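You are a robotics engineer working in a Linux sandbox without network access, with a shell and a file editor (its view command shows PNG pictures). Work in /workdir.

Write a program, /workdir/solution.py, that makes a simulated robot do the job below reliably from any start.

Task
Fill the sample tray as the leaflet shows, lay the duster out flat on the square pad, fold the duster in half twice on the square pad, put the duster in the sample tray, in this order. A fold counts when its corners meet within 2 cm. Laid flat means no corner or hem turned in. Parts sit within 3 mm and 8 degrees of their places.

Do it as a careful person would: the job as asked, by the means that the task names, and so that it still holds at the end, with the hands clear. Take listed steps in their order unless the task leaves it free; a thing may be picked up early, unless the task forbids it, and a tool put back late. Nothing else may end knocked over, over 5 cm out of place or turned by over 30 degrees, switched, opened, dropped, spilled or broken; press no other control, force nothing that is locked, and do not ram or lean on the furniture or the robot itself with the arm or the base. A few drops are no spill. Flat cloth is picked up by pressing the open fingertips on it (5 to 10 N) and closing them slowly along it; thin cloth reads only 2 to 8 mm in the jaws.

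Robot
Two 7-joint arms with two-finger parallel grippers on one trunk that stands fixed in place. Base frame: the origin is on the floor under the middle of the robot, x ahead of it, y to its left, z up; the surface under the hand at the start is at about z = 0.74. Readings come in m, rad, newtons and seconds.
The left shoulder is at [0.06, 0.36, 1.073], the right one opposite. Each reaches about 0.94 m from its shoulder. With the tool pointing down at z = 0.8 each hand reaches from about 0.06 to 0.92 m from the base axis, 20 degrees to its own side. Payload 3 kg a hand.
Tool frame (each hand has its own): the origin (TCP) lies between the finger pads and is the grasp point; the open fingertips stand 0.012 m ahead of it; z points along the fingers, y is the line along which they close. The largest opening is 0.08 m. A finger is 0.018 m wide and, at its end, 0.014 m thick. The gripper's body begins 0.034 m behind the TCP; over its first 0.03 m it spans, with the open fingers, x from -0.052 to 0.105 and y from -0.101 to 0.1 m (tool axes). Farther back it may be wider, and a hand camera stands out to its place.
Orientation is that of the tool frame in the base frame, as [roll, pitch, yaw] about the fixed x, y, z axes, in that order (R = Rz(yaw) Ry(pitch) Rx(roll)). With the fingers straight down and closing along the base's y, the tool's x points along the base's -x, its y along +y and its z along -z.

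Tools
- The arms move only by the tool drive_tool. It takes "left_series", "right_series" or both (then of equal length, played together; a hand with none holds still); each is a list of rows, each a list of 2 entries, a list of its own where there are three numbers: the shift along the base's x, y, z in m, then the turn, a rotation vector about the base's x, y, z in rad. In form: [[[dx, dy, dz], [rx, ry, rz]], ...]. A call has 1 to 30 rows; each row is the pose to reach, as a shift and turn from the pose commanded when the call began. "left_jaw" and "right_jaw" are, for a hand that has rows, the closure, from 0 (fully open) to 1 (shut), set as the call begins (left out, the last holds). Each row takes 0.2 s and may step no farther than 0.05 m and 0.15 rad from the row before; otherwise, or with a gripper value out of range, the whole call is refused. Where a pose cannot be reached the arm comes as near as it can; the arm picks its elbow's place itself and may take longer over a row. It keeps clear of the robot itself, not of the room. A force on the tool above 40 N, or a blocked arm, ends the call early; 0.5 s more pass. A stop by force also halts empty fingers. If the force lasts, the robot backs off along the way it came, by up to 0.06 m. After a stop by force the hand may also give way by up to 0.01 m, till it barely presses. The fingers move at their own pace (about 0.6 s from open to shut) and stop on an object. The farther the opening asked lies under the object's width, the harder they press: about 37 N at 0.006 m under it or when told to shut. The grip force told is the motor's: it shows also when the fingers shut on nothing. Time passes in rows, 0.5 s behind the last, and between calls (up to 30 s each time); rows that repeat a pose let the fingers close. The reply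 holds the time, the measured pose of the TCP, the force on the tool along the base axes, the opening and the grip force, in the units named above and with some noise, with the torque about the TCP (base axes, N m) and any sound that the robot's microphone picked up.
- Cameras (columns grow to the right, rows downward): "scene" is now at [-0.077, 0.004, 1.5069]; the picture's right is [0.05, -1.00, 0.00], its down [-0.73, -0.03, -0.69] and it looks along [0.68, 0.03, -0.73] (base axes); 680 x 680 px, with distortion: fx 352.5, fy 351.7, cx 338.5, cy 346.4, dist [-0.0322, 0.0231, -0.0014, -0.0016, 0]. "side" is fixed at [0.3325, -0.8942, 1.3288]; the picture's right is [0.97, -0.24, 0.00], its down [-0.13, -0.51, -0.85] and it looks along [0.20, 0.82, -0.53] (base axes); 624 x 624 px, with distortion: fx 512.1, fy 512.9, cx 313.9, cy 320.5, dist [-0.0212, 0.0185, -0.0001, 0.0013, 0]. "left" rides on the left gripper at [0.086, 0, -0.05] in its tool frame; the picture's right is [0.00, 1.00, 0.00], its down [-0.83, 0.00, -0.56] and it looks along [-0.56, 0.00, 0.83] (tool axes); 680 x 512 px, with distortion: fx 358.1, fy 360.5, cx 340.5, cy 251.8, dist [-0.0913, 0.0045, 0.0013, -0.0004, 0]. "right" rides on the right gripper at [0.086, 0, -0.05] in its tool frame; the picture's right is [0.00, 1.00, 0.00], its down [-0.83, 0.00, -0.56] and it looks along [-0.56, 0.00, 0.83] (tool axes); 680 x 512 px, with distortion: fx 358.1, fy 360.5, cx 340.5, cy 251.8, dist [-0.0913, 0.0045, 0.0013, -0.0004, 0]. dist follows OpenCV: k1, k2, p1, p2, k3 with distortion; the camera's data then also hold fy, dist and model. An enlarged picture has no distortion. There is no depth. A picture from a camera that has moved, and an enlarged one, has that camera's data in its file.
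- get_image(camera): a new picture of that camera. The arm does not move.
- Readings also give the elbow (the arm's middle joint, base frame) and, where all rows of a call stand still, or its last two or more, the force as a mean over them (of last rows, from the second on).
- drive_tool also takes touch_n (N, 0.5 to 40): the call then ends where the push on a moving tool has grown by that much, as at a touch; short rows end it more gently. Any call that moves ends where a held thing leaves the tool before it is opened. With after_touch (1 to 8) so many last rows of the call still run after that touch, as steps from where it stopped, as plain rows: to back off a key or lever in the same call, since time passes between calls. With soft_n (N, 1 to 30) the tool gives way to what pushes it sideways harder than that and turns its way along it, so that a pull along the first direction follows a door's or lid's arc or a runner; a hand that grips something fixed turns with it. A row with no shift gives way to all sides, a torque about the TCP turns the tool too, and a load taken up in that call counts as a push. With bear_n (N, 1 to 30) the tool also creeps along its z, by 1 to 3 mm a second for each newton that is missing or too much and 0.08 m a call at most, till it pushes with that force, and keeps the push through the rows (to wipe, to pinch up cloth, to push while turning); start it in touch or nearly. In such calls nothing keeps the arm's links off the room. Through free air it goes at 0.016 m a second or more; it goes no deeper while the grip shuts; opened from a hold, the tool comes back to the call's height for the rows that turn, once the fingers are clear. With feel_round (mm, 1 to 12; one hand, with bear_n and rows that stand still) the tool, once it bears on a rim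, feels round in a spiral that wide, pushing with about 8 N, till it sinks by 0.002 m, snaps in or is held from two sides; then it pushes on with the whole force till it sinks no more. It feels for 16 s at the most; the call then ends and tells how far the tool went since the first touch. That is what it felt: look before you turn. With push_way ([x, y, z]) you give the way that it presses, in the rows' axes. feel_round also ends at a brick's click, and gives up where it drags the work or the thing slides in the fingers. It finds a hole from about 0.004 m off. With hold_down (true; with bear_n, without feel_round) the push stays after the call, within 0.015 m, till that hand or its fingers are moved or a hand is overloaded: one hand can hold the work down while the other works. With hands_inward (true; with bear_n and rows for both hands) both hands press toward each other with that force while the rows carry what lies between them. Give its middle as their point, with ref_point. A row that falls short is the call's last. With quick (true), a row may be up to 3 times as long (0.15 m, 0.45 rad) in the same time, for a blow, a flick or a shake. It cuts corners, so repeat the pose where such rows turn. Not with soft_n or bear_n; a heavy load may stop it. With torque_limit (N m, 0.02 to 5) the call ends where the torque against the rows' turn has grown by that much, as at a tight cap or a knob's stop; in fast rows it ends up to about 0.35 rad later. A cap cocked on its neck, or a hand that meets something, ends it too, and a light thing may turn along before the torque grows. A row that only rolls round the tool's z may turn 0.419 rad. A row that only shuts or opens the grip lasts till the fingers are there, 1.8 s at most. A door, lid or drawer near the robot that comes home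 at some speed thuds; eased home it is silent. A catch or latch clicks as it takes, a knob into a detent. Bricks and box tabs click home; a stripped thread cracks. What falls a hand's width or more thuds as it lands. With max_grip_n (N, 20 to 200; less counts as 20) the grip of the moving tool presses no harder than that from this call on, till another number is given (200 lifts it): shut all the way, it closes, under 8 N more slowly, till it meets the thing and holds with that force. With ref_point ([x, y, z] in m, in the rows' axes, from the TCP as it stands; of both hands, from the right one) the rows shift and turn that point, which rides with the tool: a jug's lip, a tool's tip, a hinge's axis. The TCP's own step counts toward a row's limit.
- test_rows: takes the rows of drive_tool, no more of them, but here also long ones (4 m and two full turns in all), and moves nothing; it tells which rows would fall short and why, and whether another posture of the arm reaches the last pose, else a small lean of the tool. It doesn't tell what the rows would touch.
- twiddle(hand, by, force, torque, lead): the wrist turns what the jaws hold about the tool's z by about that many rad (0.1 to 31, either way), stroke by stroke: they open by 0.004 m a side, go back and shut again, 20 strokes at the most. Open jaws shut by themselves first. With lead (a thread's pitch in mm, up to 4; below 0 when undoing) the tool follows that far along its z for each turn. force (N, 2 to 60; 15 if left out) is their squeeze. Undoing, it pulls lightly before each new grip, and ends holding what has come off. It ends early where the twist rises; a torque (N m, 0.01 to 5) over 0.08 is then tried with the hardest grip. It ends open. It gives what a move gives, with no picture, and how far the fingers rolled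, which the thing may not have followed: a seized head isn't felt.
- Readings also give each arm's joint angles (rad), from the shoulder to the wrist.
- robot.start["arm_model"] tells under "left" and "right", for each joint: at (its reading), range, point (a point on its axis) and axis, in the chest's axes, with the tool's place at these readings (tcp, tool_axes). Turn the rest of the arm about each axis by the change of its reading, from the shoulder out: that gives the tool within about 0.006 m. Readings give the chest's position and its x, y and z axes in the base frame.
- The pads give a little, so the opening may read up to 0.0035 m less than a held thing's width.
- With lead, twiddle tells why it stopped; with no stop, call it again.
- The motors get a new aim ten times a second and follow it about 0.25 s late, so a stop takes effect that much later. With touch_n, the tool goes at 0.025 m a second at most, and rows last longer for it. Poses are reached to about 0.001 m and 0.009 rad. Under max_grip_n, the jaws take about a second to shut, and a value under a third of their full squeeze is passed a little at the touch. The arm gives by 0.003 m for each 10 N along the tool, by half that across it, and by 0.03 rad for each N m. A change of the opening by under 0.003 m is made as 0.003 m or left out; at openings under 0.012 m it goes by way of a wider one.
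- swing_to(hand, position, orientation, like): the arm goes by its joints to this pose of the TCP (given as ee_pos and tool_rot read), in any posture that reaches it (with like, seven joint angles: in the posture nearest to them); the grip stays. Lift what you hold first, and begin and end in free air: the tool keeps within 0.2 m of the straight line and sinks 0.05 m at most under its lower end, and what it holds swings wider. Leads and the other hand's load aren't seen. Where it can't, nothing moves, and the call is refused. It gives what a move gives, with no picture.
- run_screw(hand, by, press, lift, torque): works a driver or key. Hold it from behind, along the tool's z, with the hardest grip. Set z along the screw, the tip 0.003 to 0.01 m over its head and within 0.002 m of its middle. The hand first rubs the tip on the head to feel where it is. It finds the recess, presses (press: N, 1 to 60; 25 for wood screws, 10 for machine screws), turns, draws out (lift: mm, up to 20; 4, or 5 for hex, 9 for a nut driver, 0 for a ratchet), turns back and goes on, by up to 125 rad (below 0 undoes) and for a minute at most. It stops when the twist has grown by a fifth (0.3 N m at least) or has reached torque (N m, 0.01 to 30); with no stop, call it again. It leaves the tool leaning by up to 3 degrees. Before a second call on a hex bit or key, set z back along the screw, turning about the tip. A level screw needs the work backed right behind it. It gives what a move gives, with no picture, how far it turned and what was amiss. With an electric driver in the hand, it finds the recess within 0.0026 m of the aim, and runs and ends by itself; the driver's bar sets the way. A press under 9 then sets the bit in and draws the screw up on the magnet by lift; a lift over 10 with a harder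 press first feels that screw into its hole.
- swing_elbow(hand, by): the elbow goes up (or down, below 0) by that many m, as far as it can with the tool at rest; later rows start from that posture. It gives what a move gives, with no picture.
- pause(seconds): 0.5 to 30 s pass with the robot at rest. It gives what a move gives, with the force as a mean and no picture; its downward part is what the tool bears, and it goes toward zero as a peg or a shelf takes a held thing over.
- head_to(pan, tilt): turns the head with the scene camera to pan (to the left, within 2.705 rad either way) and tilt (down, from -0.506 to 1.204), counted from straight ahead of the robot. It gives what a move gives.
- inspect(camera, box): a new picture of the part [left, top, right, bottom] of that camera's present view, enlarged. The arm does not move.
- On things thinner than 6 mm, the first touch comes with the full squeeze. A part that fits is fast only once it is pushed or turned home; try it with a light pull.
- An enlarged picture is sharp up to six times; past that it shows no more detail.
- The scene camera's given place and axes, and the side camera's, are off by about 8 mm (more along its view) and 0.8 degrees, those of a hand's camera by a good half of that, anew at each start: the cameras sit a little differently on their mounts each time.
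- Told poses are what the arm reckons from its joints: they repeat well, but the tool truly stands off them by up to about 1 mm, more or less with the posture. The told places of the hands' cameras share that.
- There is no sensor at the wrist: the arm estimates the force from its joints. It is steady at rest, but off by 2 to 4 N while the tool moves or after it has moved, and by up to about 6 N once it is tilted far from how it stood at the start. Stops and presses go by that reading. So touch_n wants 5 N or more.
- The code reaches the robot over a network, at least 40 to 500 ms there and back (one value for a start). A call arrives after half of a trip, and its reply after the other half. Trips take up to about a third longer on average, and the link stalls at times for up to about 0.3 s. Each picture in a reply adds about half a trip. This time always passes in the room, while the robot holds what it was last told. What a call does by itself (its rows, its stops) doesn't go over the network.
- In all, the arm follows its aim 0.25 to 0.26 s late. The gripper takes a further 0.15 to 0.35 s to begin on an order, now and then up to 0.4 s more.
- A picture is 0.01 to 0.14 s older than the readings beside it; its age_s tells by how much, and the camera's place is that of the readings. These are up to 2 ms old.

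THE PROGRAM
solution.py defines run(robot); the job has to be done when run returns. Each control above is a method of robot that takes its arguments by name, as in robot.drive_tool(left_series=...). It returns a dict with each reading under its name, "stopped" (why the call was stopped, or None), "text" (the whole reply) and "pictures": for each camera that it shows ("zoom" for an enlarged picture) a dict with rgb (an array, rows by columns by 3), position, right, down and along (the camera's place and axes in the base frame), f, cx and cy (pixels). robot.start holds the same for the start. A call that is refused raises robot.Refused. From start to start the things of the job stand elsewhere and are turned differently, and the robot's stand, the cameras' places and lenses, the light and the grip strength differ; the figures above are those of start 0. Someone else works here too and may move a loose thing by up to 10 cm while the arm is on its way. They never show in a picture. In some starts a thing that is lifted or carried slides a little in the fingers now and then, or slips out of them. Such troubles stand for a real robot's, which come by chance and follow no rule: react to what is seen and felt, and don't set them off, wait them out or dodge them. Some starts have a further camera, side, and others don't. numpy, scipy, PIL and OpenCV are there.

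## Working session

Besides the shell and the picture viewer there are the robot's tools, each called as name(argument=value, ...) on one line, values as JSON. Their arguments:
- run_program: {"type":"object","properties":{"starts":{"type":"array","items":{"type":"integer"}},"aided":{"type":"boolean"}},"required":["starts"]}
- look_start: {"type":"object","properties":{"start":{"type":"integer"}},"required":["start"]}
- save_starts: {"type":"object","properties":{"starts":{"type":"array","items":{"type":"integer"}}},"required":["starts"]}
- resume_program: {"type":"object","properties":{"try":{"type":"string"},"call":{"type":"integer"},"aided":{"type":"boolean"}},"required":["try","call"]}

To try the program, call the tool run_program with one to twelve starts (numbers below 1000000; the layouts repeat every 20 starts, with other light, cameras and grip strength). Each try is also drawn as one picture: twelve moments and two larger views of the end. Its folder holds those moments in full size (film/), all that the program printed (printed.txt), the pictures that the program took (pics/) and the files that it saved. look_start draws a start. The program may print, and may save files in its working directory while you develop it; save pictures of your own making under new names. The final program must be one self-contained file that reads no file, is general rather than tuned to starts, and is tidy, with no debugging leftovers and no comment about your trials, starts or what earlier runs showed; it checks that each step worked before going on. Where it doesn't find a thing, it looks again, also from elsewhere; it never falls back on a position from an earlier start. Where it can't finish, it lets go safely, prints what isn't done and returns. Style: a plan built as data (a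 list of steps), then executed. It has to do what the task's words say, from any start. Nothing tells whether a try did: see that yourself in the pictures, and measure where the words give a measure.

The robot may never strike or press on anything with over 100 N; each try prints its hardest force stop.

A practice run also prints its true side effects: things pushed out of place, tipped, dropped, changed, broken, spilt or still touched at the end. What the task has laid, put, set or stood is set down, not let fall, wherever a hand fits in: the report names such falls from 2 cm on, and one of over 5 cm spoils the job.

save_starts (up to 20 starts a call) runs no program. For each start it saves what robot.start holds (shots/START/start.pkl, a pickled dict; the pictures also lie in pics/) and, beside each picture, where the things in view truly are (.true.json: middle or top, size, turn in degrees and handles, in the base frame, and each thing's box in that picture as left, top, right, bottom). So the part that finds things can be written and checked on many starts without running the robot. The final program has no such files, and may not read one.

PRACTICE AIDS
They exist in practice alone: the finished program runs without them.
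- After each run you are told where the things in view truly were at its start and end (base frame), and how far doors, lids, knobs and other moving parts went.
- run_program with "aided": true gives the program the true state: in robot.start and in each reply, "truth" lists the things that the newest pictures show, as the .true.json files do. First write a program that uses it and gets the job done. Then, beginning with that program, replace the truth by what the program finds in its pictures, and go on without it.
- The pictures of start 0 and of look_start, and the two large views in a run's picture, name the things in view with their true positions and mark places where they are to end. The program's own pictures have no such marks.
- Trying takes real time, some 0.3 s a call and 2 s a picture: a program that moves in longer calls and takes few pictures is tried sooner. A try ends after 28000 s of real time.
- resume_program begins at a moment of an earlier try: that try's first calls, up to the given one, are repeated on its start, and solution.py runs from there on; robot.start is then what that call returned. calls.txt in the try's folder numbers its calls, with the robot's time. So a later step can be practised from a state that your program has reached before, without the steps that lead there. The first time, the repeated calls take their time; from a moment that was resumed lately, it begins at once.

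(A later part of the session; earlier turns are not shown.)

View /workdir/view/a.png

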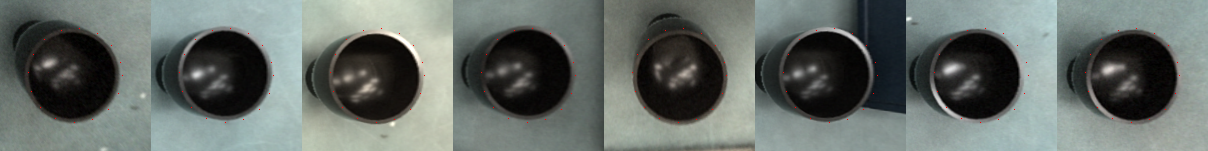

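```bash
cd /workdir; wc -l src/*.py dev/devlib.py dev/e1[0-2].py; cat src/a_base.py src/b_see.py
```

```text
  292 src/a_base.py
   76 src/b_see.py
  187 src/c_things.py
  111 src/d_survey.py
  316 src/e_parts.py
  179 src/f_shape.py
  359 src/g_cloth.py
  147 src/h_fold.py
   54 src/i_plan.py
   60 dev/devlib.py
   20 dev/e10.py
    3 dev/e11.py
   18 dev/e12.py
 1822 total
"""Fill the sample tray, lay the duster flat, fold it twice and put it in the tray."""
from collections import Counter, namedtuple
from functools import partial
from itertools import product

import cv2
import numpy as np
from scipy import ndimage, optimize
from scipy.spatial.transform import Rotation

HANDS = ("left", "right")
SHOULDER = {"left": np.array([0.06, 0.36, 1.073]), "right": np.array([0.06, -0.36, 1.073])}
OUTWARD = {"left": 1, "right": -1}
MAX_OPENING = 0.08
FINGERTIP = 0.012
CAMERA_MOUNT = np.array([0.086, 0.0, -0.05])
CAMERA_TILT = np.arctan2(0.563, 0.8265)
FINGERS_DOWN = Rotation.from_matrix(np.diag([-1.0, 1.0, -1.0]))
UP = np.array([0.0, 0.0, 1.0])
TABLE_Z = 0.74


class Trouble(Exception):
    """A step did not work out."""


# ---------------------------------------------------------------- geometry

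def unit(v):
    v = np.asarray(v, float)
    return v / max(np.linalg.norm(v), 1e-12)


def heading(angle):
    return np.array([np.cos(angle), np.sin(angle)])


def bearing(v):
    return float(np.arctan2(v[1], v[0]))


def normal(v):
    return np.array([-v[1], v[0]])


def distance(a, b):
    return float(np.linalg.norm(np.asarray(a) - np.asarray(b)))


def nearest_angle(angle, to, period=2 * np.pi):
    return (angle - to + period / 2) % period - period / 2 + to


def at_height(xy, z):
    xy = np.asarray(xy, float)[..., :2]
    return np.concatenate([xy, np.broadcast_to(z, xy.shape[:-1])[..., None]], -1)


def placed(points, frame):
    """Points of a thing's own frame in the base frame; frame is (x, y, yaw)."""
    c, s = np.cos(frame[2]), np.sin(frame[2])
    return np.asarray(points, float) @ np.array([[c, s], [-s, c]]) + np.asarray(frame[:2])


def within(frame, points):
    """Points of the base frame in a thing's own frame."""
    return placed(np.asarray(points)[..., :2] - frame[:2], (0, 0, -frame[2]))


class Pose(namedtuple("Pose", "position yaw lean")):
    """A tool pose: yaw 0 has the camera toward the robot, lean is the way the wrist is tipped (rad)."""

    def __new__(cls, position, yaw=0.0, lean=(0.0, 0.0)):
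        return super().__new__(cls, np.array(position, float), float(yaw), np.array(lean, float))

    @property
    def rotation(self):
        tip = Rotation.from_rotvec([-self.lean[1], self.lean[0], 0.0])
        return tip * Rotation.from_euler("z", self.yaw) * FINGERS_DOWN

    def at(self, position):
        return Pose(position, self.yaw, self.lean)

    def shifted(self, shift):
        return self.at(self.position + shift)

    def level(self, z):
        return self.at(at_height(self.position, z))

    def toward(self, other, part):
        return Pose(*(a + (b - a) * part for a, b in zip(self, other)))


def easy_yaw(hand, position):
    """The yaw in the middle of the wrist's range at this place."""
    return bearing(np.asarray(position)[:2] - SHOULDER[hand][:2]) - OUTWARD[hand] * np.pi / 4


def arm_span(hand, pose):
    """How far the wrist's middle stands from the shoulder."""
    tilt = np.linalg.norm(pose.lean)
    axis = np.array([*(pose.lean * np.sinc(tilt / np.pi)), np.cos(tilt)])
    flange = pose.position + 0.207 * axis - SHOULDER[hand]
    along = flange @ axis
    return float(np.hypot(np.linalg.norm(flange - along * axis) - 0.088, along))


def in_reach(hand, pose):
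    return 0.215 < arm_span(hand, pose) < 0.704 and abs(pose.yaw - easy_yaw(hand, pose.position)) < 2.65


def eased(hand, pose, axis=None, most=0.8):
    """The pose, leaned as little as it takes to come within reach (only along axis, if given), or None."""
    way = unit(SHOULDER[hand][:2] - pose.position[:2]) if axis is None else axis
    leaned = (Pose(pose.position, pose.yaw, pose.lean + way * amount * sign)
              for amount in np.arange(0, most + 0.01, 0.02) for sign in (1, -1))
    return next((option for option in leaned if in_reach(hand, option)), None)


def in_steps(stations, step, turn):
    """Stations (each with a pose for every moving hand), with others put between them to keep the steps small."""
    rows = stations[:1]
    for goals in stations[1:]:
        legs = list(zip(rows[-1], goals))
        count = max(1, *(int(np.ceil(max(distance(a.position, b.position) / step,
                                         np.hypot(a.yaw - b.yaw, distance(a.lean, b.lean)) / turn))) for a, b in legs))
        rows += [[a.toward(b, (i + 1) / count) for a, b in legs] for i in range(count)]
    return rows


def looking_pose(target, height, yaw=0.0, slant=0.0):
    """The pose from which a hand's camera looks at target, slant rad off the vertical."""
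    pose = Pose(target, yaw, heading(yaw) * (CAMERA_TILT - slant))
    along = pose.rotation.apply([-np.sin(CAMERA_TILT), 0.0, np.cos(CAMERA_TILT)])
    return pose.shifted(-along * height - pose.rotation.apply(CAMERA_MOUNT))


# ---------------------------------------------------------------- pictures

class View:
    """A picture with its camera; error is the mount's shift and turn in the camera's own axes."""

    def __init__(self, picture, error=np.zeros(6)):
        self.picture = picture
        self.rgb = picture["rgb"]
        axes = np.column_stack([picture["right"], picture["down"], picture["along"]])
        self.position = np.asarray(picture["position"]) + axes @ error[:3]
        self.axes = axes @ Rotation.from_rotvec(error[3:]).as_matrix()
        self.focus = np.array([picture["f"], picture.get("fy", picture["f"])])
        self.middle = np.array([picture["cx"], picture["cy"]])
        self.dist = np.asarray(picture.get("dist", np.zeros(5)), float)
        self.size = np.array(self.rgb.shape[1::-1])

    def _distort(self, q):
        k1, k2, p1, p2, k3 = self.dist
        x, y = q[..., 0], q[..., 1]
        r2 = np.minimum(x * x + y * y, 3.0)
        gain = 1 + r2 * (k1 + r2 * (k2 + r2 * k3))
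        return np.stack([x * gain + 2 * p1 * x * y + p2 * (r2 + 2 * x * x),
                         y * gain + 2 * p2 * x * y + p1 * (r2 + 2 * y * y)], -1)

    def project(self, points):
        local = (np.asarray(points, float) - self.position) @ self.axes
        return self._distort(local[..., :2] / np.maximum(local[..., 2:], 1e-4)) * self.focus + self.middle

    def on_plane(self, pixels, z):
        seen = (np.asarray(pixels, float) - self.middle) / self.focus
        q = seen.copy()
        for _ in range(12):
            q += seen - self._distort(q)
        rays = at_height(q, 1.0) @ self.axes.T
        return self.position[:2] + rays[..., :2] * ((z - self.position[2]) / rays[..., 2:])

    def shows(self, points, margin=2):
        pixels = self.project(points)
        return np.all((pixels >= margin) & (pixels <= self.size - 1 - margin), -1)

    def sample(self, points, image=None):
        """The picture's values at a grid (rows, columns, 3) of points."""
        pixels = self.project(points).clip(-9, 4000).astype(np.float32)
        image = self.rgb.astype(np.float32) if image is None else image
        return cv2.remap(image, pixels[..., 0], pixels[..., 1], cv2.INTER_LINEAR, borderMode=cv2.BORDER_REPLICATE)


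class Grid:
    """A map of a level plane: rows run along x, columns along y."""

    def __init__(self, middle, half, cell):
        self.cell = cell
        self.origin = np.asarray(middle, float)[:2] - half
        self.shape = tuple(np.round(2 * np.broadcast_to(half, 2) / cell).astype(int) + 1)

    def points(self, z):
        return at_height(self.place(np.moveaxis(np.indices(self.shape), 0, -1)), z)

    def place(self, index):
        return self.origin + np.asarray(index) * self.cell

    def index(self, xy):
        return (np.asarray(xy)[..., :2] - self.origin) / self.cell


# ---------------------------------------------------------------- the robot

class Body:
    """The robot's controls in terms of poses, with its newest readings."""

    def __init__(self, robot):
        self.robot = robot
        self.readings = dict(robot.start)
        self.pictures = dict(robot.start["pictures"])
        self.camera_error = {camera: np.zeros(6) for camera in HANDS + ("scene",)}

    def call(self, control, **arguments):
        try:
            reply = getattr(self.robot, control)(**arguments)
        except self.robot.Refused as refusal:
            raise Trouble(f"{control} was refused: {refusal}") from refusal
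        self.readings.update(reply)
        return reply

    def pose(self, hand):
        position = self.readings[hand + "_ee_pos"]
        rotation = Rotation.from_euler("xyz", self.readings[hand + "_tool_rot"])
        wrist = -rotation.apply(UP)
        lean = unit(wrist[:2]) * np.arccos(np.clip(wrist[2], -1, 1))
        twist = Pose(position, 0.0, lean).rotation.inv() * rotation
        return Pose(position, nearest_angle(-twist.as_rotvec()[2], easy_yaw(hand, position)), lean)

    def opening(self, hand):
        return self.readings[hand + "_opening"]

    def force(self, hand):
        return np.array(self.readings[hand + "_wrist_force"])

    def drive(self, routes, step=0.045, opening=None, settle=0, **options):
        """Take each hand through its list of poses, leaned where the reach asks for it; tells whether it got there."""
        hands = list(routes)
        start = [self.pose(hand) for hand in hands]
        rows = [[eased(hand, pose) or pose for hand, pose in zip(hands, row)]
                for row in in_steps([start, *zip(*routes.values())], step, 0.12)[1:]]
        rows = in_steps([start] + rows + rows[-1:] * settle, 0.049, 0.128)
        for first in range(0, len(rows) - 1, 30):
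            part, arguments = rows[first + 1:first + 31], dict(options)
            for hand, origin, poses in zip(hands, rows[first], zip(*part)):
                arguments[hand + "_series"] = [[(pose.position - origin.position).tolist(),
                                                (pose.rotation * origin.rotation.inv()).as_rotvec().tolist()]
                                               for pose in poses]
                if opening is not None and first == 0:
                    arguments[hand + "_jaw"] = 1 - opening / MAX_OPENING
            stopped = self.call("drive_tool", **arguments)["stopped"]
            if stopped or any(distance(self.pose(hand).position, goal.position) > 0.012
                              for hand, goal in zip(hands, part[-1])):
                return False
        return True

    def move(self, hand, *poses, **options):
        return self.drive({hand: poses}, **options)

    def stay(self, hands, rows=1, opening=None, **options):
        """Stand still while the fingers move or the tool bears down."""
        for hand in hands:
            options[hand + "_series"] = [[[0.0] * 3, [0.0] * 3]] * rows
            if opening is not None:
                options[hand + "_jaw"] = 1 - opening / MAX_OPENING
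        return self.call("drive_tool", **options)

    def view(self, camera):
        self.pictures[camera] = self.call("get_image", camera=camera)["pictures"][camera]
        return View(self.pictures[camera], self.camera_error[camera])

    def camera(self, camera):
        """The camera as it stands now, with its last picture."""
        picture = dict(self.pictures[camera])
        if camera in HANDS:
            pose = self.pose(camera)
            sine, cosine = np.sin(CAMERA_TILT), np.cos(CAMERA_TILT)
            right, down, along = pose.rotation.apply([[0, 1, 0], [-cosine, 0, -sine], [-sine, 0, cosine]])
            picture.update(position=pose.position + pose.rotation.apply(CAMERA_MOUNT),
                           right=right, down=down, along=along)
        return View(picture, self.camera_error[camera])

    def close_up(self, camera, point, radius):
        """An enlarged picture of what lies within radius of point."""
        now = self.camera(camera)
        zoom = np.clip(now.size[1] * distance(point, now.position) / (2 * radius * now.focus[0]), 1.05, 5.9)
        half = now.size / zoom / 2
        middle = np.clip(now.project(point), half, now.size - half)
        box = [int(v) for v in np.concatenate([middle - half, middle + half])]
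        return View(self.call("inspect", camera=camera, box=box)["pictures"]["zoom"], self.camera_error[camera])


# ---------------------------------------------------------------- seeing shapes

def lab(rgb):
    """Lightness and the two colour axes, on one scale."""
    return cv2.cvtColor(np.clip(rgb, 0, 255).astype(np.float32) / 255, cv2.COLOR_RGB2Lab)


def edge_field(image, blur=1.0, full=2.0):
    """Edges as complex numbers: the angle is twice the gradient's, the size rises to 1 with contrast."""
    smooth = cv2.GaussianBlur(lab(image), (0, 0), blur)
    slope = cv2.Sobel(smooth, cv2.CV_32F, 0, 1) / 8 + 1j * cv2.Sobel(smooth, cv2.CV_32F, 1, 0) / 8
    field = (slope ** 2).sum(-1)
    return field / (np.abs(field) + full ** 2)


def circle_votes(field, radius, side=None):
    """For each cell, how well a circle of that radius (in cells) round it, or one side of it, lies on edges: 1 at best."""
    reach = int(radius + 3)
    offset = np.arange(-reach, reach + 1)[:, None] + 1j * np.arange(-reach, reach + 1)
    weight = np.exp(-0.5 * ((np.abs(offset) - radius) / 0.8) ** 2)
    if side is not None:
        weight *= np.cos(np.angle(offset) - bearing(side)) > -0.15
    kernel = weight / weight.sum() * np.exp(2j * np.angle(offset))
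    return sum(cv2.filter2D(np.float32(part(field)), -1, np.float32(part(kernel)), borderType=cv2.BORDER_CONSTANT)
               for part in (np.real, np.imag))


def peak(values):
    return np.array(np.unravel_index(np.argmax(values), values.shape))


def edge_points(view, points, normals, z, span):
    """The sharpest edge within span of each point, along its normal, and its contrast."""
    offsets = np.linspace(-span, span, 41)
    strips = lab(view.sample(at_height(points[:, None] + normals[:, None] * offsets[:, None], z)))
    slope = np.linalg.norm(ndimage.gaussian_filter1d(strips, 2.0, axis=1, order=1), axis=-1)
    rows, best = np.arange(len(points)), slope[:, 1:-1].argmax(1) + 1
    before, top, after = (slope[rows, best + i] for i in (-1, 0, 1))
    fine = np.clip(0.5 * (after - before) / np.maximum(2 * top - before - after, 1e-6), -1, 1)
    contrast = np.linalg.norm(strips[:, :4].mean(1) - strips[:, -4:].mean(1), axis=-1)
    return points + normals * (offsets[best] + fine * span / 20)[:, None], contrast


def fine_peak(values):
    """The place of the highest value, to a fraction of a cell."""
    top = np.clip(peak(values), 1, np.array(values.shape) - 2)
    before, after = (np.array([values[tuple(top + way * step)] for step in np.eye(2, dtype=int)]) for way in (-1, 1))
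    return top + np.clip(0.5 * (after - before) / np.maximum(2 * values[tuple(top)] - before - after, 1e-6), -0.5, 0.5)


def fit_circle(view, middle, z, radius, span=0.0012):
    """Middle and radius of the circle near the given one, and the share of its edge that fits."""
    normals = heading(np.linspace(0, 2 * np.pi, 90, endpoint=False)).T
    circle = np.array([*middle[:2], radius])
    for _ in range(2):
        edge, _ = edge_points(view, circle[:2] + normals * circle[2], normals, z, span)
        fit = optimize.least_squares(lambda c: np.linalg.norm(edge - c[:2], axis=1) - c[2], circle,
                                     loss="cauchy", f_scale=span / 6, x_scale=0.001)
        circle = fit.x
    return circle[:2], circle[2], float(np.mean(np.abs(fit.fun) < span / 4))


def find_circle(view, near, z, radius, reach, cell=0.0004):
    """The middle of the best circle of that radius within some distance of a place, and its votes.

    Only its far side counts: that is where a rim stands out against what lies behind.
    """
    grid = Grid(near, reach + radius + 4 * cell, cell)
    points = grid.points(z)
    field = edge_field(view.sample(points), full=1.2) * view.shows(points)
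    votes = circle_votes(field, radius / cell, near[:2] - view.position[:2])
    votes[np.linalg.norm(points[..., :2] - near[:2], axis=-1) > reach] = 0
    return grid.place(fine_peak(votes)), float(votes.max())
```

```bash
cd /workdir; cat src/c_things.py src/d_survey.py
```

```text
# ---------------------------------------------------------------- the things of the job

Kind = namedtuple("Kind", "name radius rim height grip ring row pitch")
REFLECTOR = Kind("reflector", radius=0.0188, rim=0.0287, height=0.029, grip=0.026, ring=0.0202, row=-0.076, pitch=0.052)
LENS = Kind("lens", radius=0.0134, rim=0.018, height=0.021, grip=0.0228, ring=0.0171, row=-0.135, pitch=0.044)
KINDS = (REFLECTOR, LENS)
Part = namedtuple("Part", "name kind hole colour")

# The leaflet's steps after the bare tray, each row from the tray's right to its left.
LEAFLET_STEPS = (
    (REFLECTOR, ("copper", "white", "black", "gold", "silver")),
    (LENS, ("purple", "pink", "blue", "green", "yellow", "red")),
)
HUES = {"copper": 50, "gold": 77, "purple": 312, "pink": 355, "blue": 290, "green": 144, "yellow": 90, "red": 34}
PARTS = tuple(Part(f"{colour} {kind.name}", kind, (kind.row, kind.pitch * (i - (len(row) - 1) / 2)), colour)
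              for kind, row in LEAFLET_STEPS for i, colour in enumerate(row))

TRAY_HALF = np.array([0.168, 0.135])
BAY_MIDDLE, BAY_HALF = np.array([0.0665, 0.0]), np.array([0.0965, 0.130])
TRAY_FLOOR_Z, TRAY_PLATE_Z, TRAY_WALL_Z = TABLE_Z + 0.005, TABLE_Z + 0.012, TABLE_Z + 0.028
RING_Z = TRAY_PLATE_Z + 0.0007
PAD_HALF, PAD_Z = 0.168, TABLE_Z + 0.002
LEAFLET_DEPTH, LEAFLET_WIDTH, LEAFLET_HEIGHT = 0.193, 0.42, 0.265
SQUARE = np.array([[-1.0, -1.0], [1.0, -1.0], [1.0, 1.0], [-1.0, 1.0]])
WORK_MIDDLE, WORK_HALF = np.array([0.62, -0.05]), np.array([0.45, 0.75])

# A pixel, the place in a thing's frame that it shows, and which of that place's two coordinates are known.
Mark = namedtuple("Mark", "pixel place known")


def outline(corners, count, closed=True):
    """Points along the sides of an anticlockwise polygon, with their outward normals."""
    ends = np.roll(corners, -1, 0) if closed else corners[1:]
    along = np.linspace(0.04, 0.96, count)[:, None]
    points = np.concatenate([a + (b - a) * along for a, b in zip(corners, ends)])
    return points, np.concatenate([np.tile(-normal(unit(b - a)), (count, 1)) for a, b in zip(corners, ends)])


def shifted_map(values, cells):
    shift = np.float32([[1, 0, -cells[1]], [0, 1, -cells[0]]])
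    return cv2.warpAffine(values, shift, values.shape[::-1], flags=cv2.INTER_NEAREST)


def best_frame(grid, yaws, score):
    """The frame (x, y, yaw) with the highest score; score gives a map for each yaw."""
    top, cell, yaw = max(((values.max(), tuple(peak(values)), yaw) for yaw in yaws for values in [score(yaw)]))
    return np.array([*grid.place(cell), yaw]), float(top)


def spot_tray(view):
    """The tray's frame, by its row of coloured rings, or None."""
    grid = Grid(WORK_MIDDLE, WORK_HALF, 0.003)
    points = grid.points(RING_Z)
    colour = lab(view.sample(points)) * view.shows(points)[..., None]
    chroma = ndimage.gaussian_filter(colour[..., 1] + 1j * colour[..., 2], 3.0)
    coloured = [part for part in PARTS if part.colour in HUES]
    turned = [chroma * np.exp(-1j * np.radians(HUES[part.colour])) for part in coloured]
    likeness = [np.float32(np.clip(c.real - np.abs(c.imag), -8, 12)) for c in turned]

    def score(yaw):
        return sum(shifted_map(values, placed(part.hole, (0, 0, yaw)) / grid.cell)
                   for part, values in zip(coloured, likeness)) / len(coloured)

    frame, top = best_frame(grid, np.radians(np.arange(-90, 91, 3)), score)
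    return frame if top > 6 else None


def circle_at_hole(part, seated):
    """The height and the radius of the circle that shows at a part's hole: its rim, or the ring round the hole."""
    return (TRAY_FLOOR_Z + part.kind.rim, part.kind.radius) if part in seated else (RING_Z, part.kind.ring)


def match_holes(view, near, seated=()):
    """The tray's frame within about 0.12 m of a guess, by the pattern of its holes, or None."""
    grid, votes = Grid(near, 0.26, 0.0015), {}
    for z, radius in {circle_at_hole(part, seated) for part in PARTS}:
        points = grid.points(z)
        field = edge_field(view.sample(points)) * view.shows(points)
        votes[z, radius] = cv2.GaussianBlur(circle_votes(field, radius / grid.cell).clip(0, 0.5), (0, 0), 1.0)

    def score(yaw):
        return sum(shifted_map(votes[circle_at_hole(part, seated)], placed(part.hole, (0, 0, yaw)) / grid.cell)
                   for part in PARTS) / len(PARTS)

    frame, top = best_frame(grid, near[2] + np.radians(np.arange(-24, 24.1, 1.0)), score)
    return frame if top > 0.17 else None


def spot_pad(view, middle=WORK_MIDDLE, half=WORK_HALF, least=9):
    """The pad's frame, as a pale square on the darker table, or None."""
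    grid = Grid(middle, half, 0.004)
    points = grid.points(PAD_Z)
    light = cv2.GaussianBlur(lab(view.sample(points))[..., 0], (0, 0), 1.0)
    light[~view.shows(points)] = np.nan
    edge, normals = outline(SQUARE * PAD_HALF, 9)

    def score(yaw):
        inner, outer = (placed(edge + normals * side, (0, 0, yaw)) / grid.cell for side in (-0.009, 0.009))
        return sum(np.nan_to_num(np.clip(shifted_map(light, a) - shifted_map(light, b), -15, 15))
                   for a, b in zip(inner, outer)) / len(edge)

    frame, top = best_frame(grid, np.radians(np.arange(-45, 45, 3)), score)
    return frame if top > least else None


def spot_leaflet(view, middle=WORK_MIDDLE + [0.15, 0], half=WORK_HALF * 0.8, high=1.0):
    """The frame of the middle of the leaflet's lower edge, as a pale leaning board (its lower share high), or None."""
    light = cv2.GaussianBlur(lab(view.rgb)[..., 0], (0, 0), 0.8)
    length = np.hypot(LEAFLET_DEPTH, LEAFLET_HEIGHT)
    corners = np.array([[high, 0.5], [0, 0.5], [0, -0.5], [high, -0.5], [high, 0.5]]) * [length, LEAFLET_WIDTH]
    edge, normals = outline(corners if high == 1 else corners[:4], 10, closed=False)
    weight = np.where(edge[:, 0] < 0.08, 3.0, 1.0)

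    def search(grid, yaws, side):
        def lightness(board, yaw):
            spots = at_height(placed(board * [LEAFLET_DEPTH / length, 1], (0, 0, yaw)),
                              TABLE_Z + 0.003 + board[:, 0] * LEAFLET_HEIGHT / length)
            return view.sample(grid.points(0.0).reshape(-1, 1, 3) + spots, light)

        def score(yaw):
            step = lightness(edge - normals * side, yaw) - lightness(edge + normals * side, yaw)
            return (np.clip(step, -15, 15) @ weight / weight.sum()).reshape(grid.shape)

        return best_frame(grid, yaws, score)

    frame, _ = search(Grid(middle, half, 0.008), np.radians(np.arange(-32, 33, 4)), 0.009)
    frame, top = search(Grid(frame, 0.02, 0.002), frame[2] + np.radians(np.arange(-4, 4.1, 0.5)), 0.005)
    return frame if top > 7 else None


def see_rings(view, near):
    """The tray's rings that show, as marks."""
    tray, marks = match_holes(view, near), []
    for part in PARTS if tray is not None else ():
        middle = placed(part.hole, tray)
        if view.shows(at_height(middle, RING_Z), 15):
            middle, votes = find_circle(view, middle, RING_Z, part.kind.ring, 0.005)
            middle, radius, share = fit_circle(view, middle, RING_Z, part.kind.ring)
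            if votes > 0.15 and share > 0.6 and abs(radius - part.kind.ring) < 0.0015:
                marks.append(Mark(view.project(at_height(middle, RING_Z)), part.hole, (1, 1)))
    return marks


def see_pad_edges(view, near):
    """The ends of those of the pad's edges that show, as marks."""
    pad, marks = spot_pad(view, near, 0.33, least=6), []
    for i in range(4) if pad is not None else ():
        side = SQUARE[[i - 1, i]] * PAD_HALF
        points, normals = outline(placed(side, pad), 60, closed=False)
        for span in (0.014, 0.005):
            edge, contrast = edge_points(view, points, normals, PAD_Z, span)
            edge = edge[(contrast > 12) & view.shows(at_height(edge, PAD_Z), 15)]
            if len(edge) < 20:
                break
            middle, along = fit_line(edge, 0.001)
            points = middle + np.outer((edge - middle) @ along, along)
            normals = normals[:len(points)]
        else:
            marks += [Mark(view.project(at_height(end, PAD_Z)), side[0], side[0] == side[1]) for end in points[[0, -1]]]
    return marks


def fit_line(points, slack):
    """A point on the line that most of the points follow, and its direction."""
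    half = len(points) // 2
    gaps = [np.abs((points - a) @ normal(unit(b - a))) for a, b in zip(points[:half], points[half:])]
    close = points[min(gaps, key=lambda gap: np.minimum(gap, slack).sum()) < slack]
    return close.mean(0), np.linalg.svd(close - close.mean(0))[2][0]


def crossing(first, second):
    return first[0] + first[1] * np.linalg.lstsq(
        np.column_stack([first[1], -second[1]]), second[0] - first[0], rcond=None)[0][0]


def calibrate(sightings, frame, z):
    """A camera's mount error and a thing's frame, from pictures with their marks, or None."""
    sightings = [(picture, Mark(*map(np.array, zip(*marks)))) for picture, marks in sightings]

    def misfit(x):
        return np.concatenate([
            (within(x[6:], View(picture, x[:6]).on_plane(marks.pixel, z)) - marks.place)[marks.known > 0]
            for picture, marks in sightings] + [x[:6] * 0.02])

    fit = optimize.least_squares(misfit, np.r_[np.zeros(6), frame], loss="soft_l1", f_scale=0.0005, x_scale=0.001)
    return (fit.x[:6], fit.x[6:]) if np.percentile(np.abs(fit.fun), 80) < 0.0013 else None

# ---------------------------------------------------------------- getting one's bearings

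class Job:
    """The robot and what it has found out so far."""

    def __init__(self, robot):
        self.body = Body(robot)
        self.tray = self.pad = self.leaflet = self.duster = self.held = None
        self.loose = {}
        self.seated = set()


def rise(job, hands, z):
    """Lift those of the hands that are under z straight up."""
    low = {hand: [job.body.pose(hand).level(z)] for hand in hands if job.body.pose(hand).position[2] < z - 0.005}
    if low:
        job.body.drive(low)


def resting_pose(hand):
    position = [0.38, OUTWARD[hand] * 0.60, 1.03]
    return Pose(position, -OUTWARD[hand] * 0.7)


def park(job, *hands):
    away = [hand for hand in hands if distance(job.body.pose(hand).position, resting_pose(hand).position) > 0.02]
    if away:
        rise(job, away, 0.87)
        job.body.drive({hand: [resting_pose(hand)] for hand in away}, opening=MAX_OPENING)


def look_from(job, hand, pose):
    if not job.body.move(hand, pose, opening=MAX_OPENING):
        raise Trouble(f"the {hand} camera cannot get to its viewpoint")
    return job.body.view(hand)


def find_furniture(job):
    """Find the tray, the pad and the leaflet roughly, with the head's camera."""
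    park(job, *HANDS)
    for pan, tilt in ((0.0, 0.87), (-0.3, 0.8), (0.3, 0.8), (0.0, 1.0)):
        job.body.call("head_to", pan=pan, tilt=tilt)
        view = job.body.view("scene")
        found = spot_tray(view), spot_pad(view), spot_leaflet(view)
        if all(frame is not None for frame in found):
            job.tray, job.pad, job.leaflet = found
            return
    raise Trouble("the tray, the pad and the leaflet are not all in sight")


def sight_marks(job, hand, see, frame, z, viewpoints):
    """Look at a thing from several sides, which tells both its frame and how the hand's camera sits."""
    sightings = []
    for target, height, yaw, slant in viewpoints:
        view = look_from(job, hand, looking_pose(at_height(placed(target, frame), z), height, yaw, slant))
        marks = see(view, frame)
        if len(marks) >= 4:
            sightings.append((view.picture, marks))
    fit = calibrate(sightings, frame, z) if len(sightings) >= 3 else None
    if fit is None:
        raise Trouble(f"the views of the {hand} camera do not agree")
    job.body.camera_error[hand] = fit[0]
    return fit[1]


def measure_pad(job):
    park(job, "right")
    job.pad = sight_marks(job, "left", see_pad_edges, job.pad, PAD_Z, (
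        ((0.0, 0.12), 0.38, 0.9, 0.15), ((0.05, 0.0), 0.38, 0.0, 0.15),
        ((-0.08, -0.03), 0.36, -1.5, 0.15), ((0.10, -0.03), 0.36, -1.5, 0.15)))


def measure_tray(job):
    park(job, "left")
    job.tray = sight_marks(job, "right", see_rings, job.tray, RING_Z, (
        ((-0.105, 0.0), 0.25, -1.1, 0.2), ((-0.09, 0.06), 0.22, 0.0, 0.25), ((-0.09, -0.07), 0.22, 0.0, 0.25),
        ((-0.09, 0.0), 0.22, 1.5, 0.25)))


def follow_tray(job):
    """Measure the tray again, in case it has moved; gives the parts whose holes do not look as they should."""
    for yaw in (0.0, 0.8, -0.8):
        rise(job, ["right"], TABLE_Z + 0.12)
        view = look_from(job, "right", looking_pose(at_height(placed((-0.09, 0.0), job.tray), RING_Z), 0.28, yaw, 0.2))
        frame = match_holes(view, job.tray, job.seated)
        found = {part: find_circle(view, placed(part.hole, frame), *circle_at_hole(part, job.seated), 0.005)
                 for part in (PARTS if frame is not None else ())}
        places = {part: place for part, (place, votes) in found.items() if votes > 0.5}
        if len(places) >= 7:
            def misfit(tray):
                return np.concatenate([placed(part.hole, tray) - place for part, place in places.items()])

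            job.tray = optimize.least_squares(misfit, frame, loss="cauchy", f_scale=0.001, x_scale=0.001).x
            print('  NOTE tray', job.tray, [(round(1000 * distance(p, placed(k.hole, job.tray)), 1), round(v, 2)) for k, (p, v) in found.items()])
            return {part for part in PARTS
                    if part not in places or distance(places[part], placed(part.hole, job.tray)) > 0.003}
    find_furniture(job)
    raise Trouble("the tray was not where it had been")


def measure_leaflet(job):
    """Look at the leaflet's lower edge, which the hand has to keep clear of."""
    for half, height in ((0.05, 0.34), (0.14, 0.38)):
        view = look_from(job, "right", looking_pose(at_height(job.leaflet, TABLE_Z), height, 0.0, 0.5))
        frame = spot_leaflet(view, job.leaflet, half, high=0.4)
        if frame is not None:
            job.leaflet = frame
            return
    raise Trouble("the leaflet is not where it was")
```

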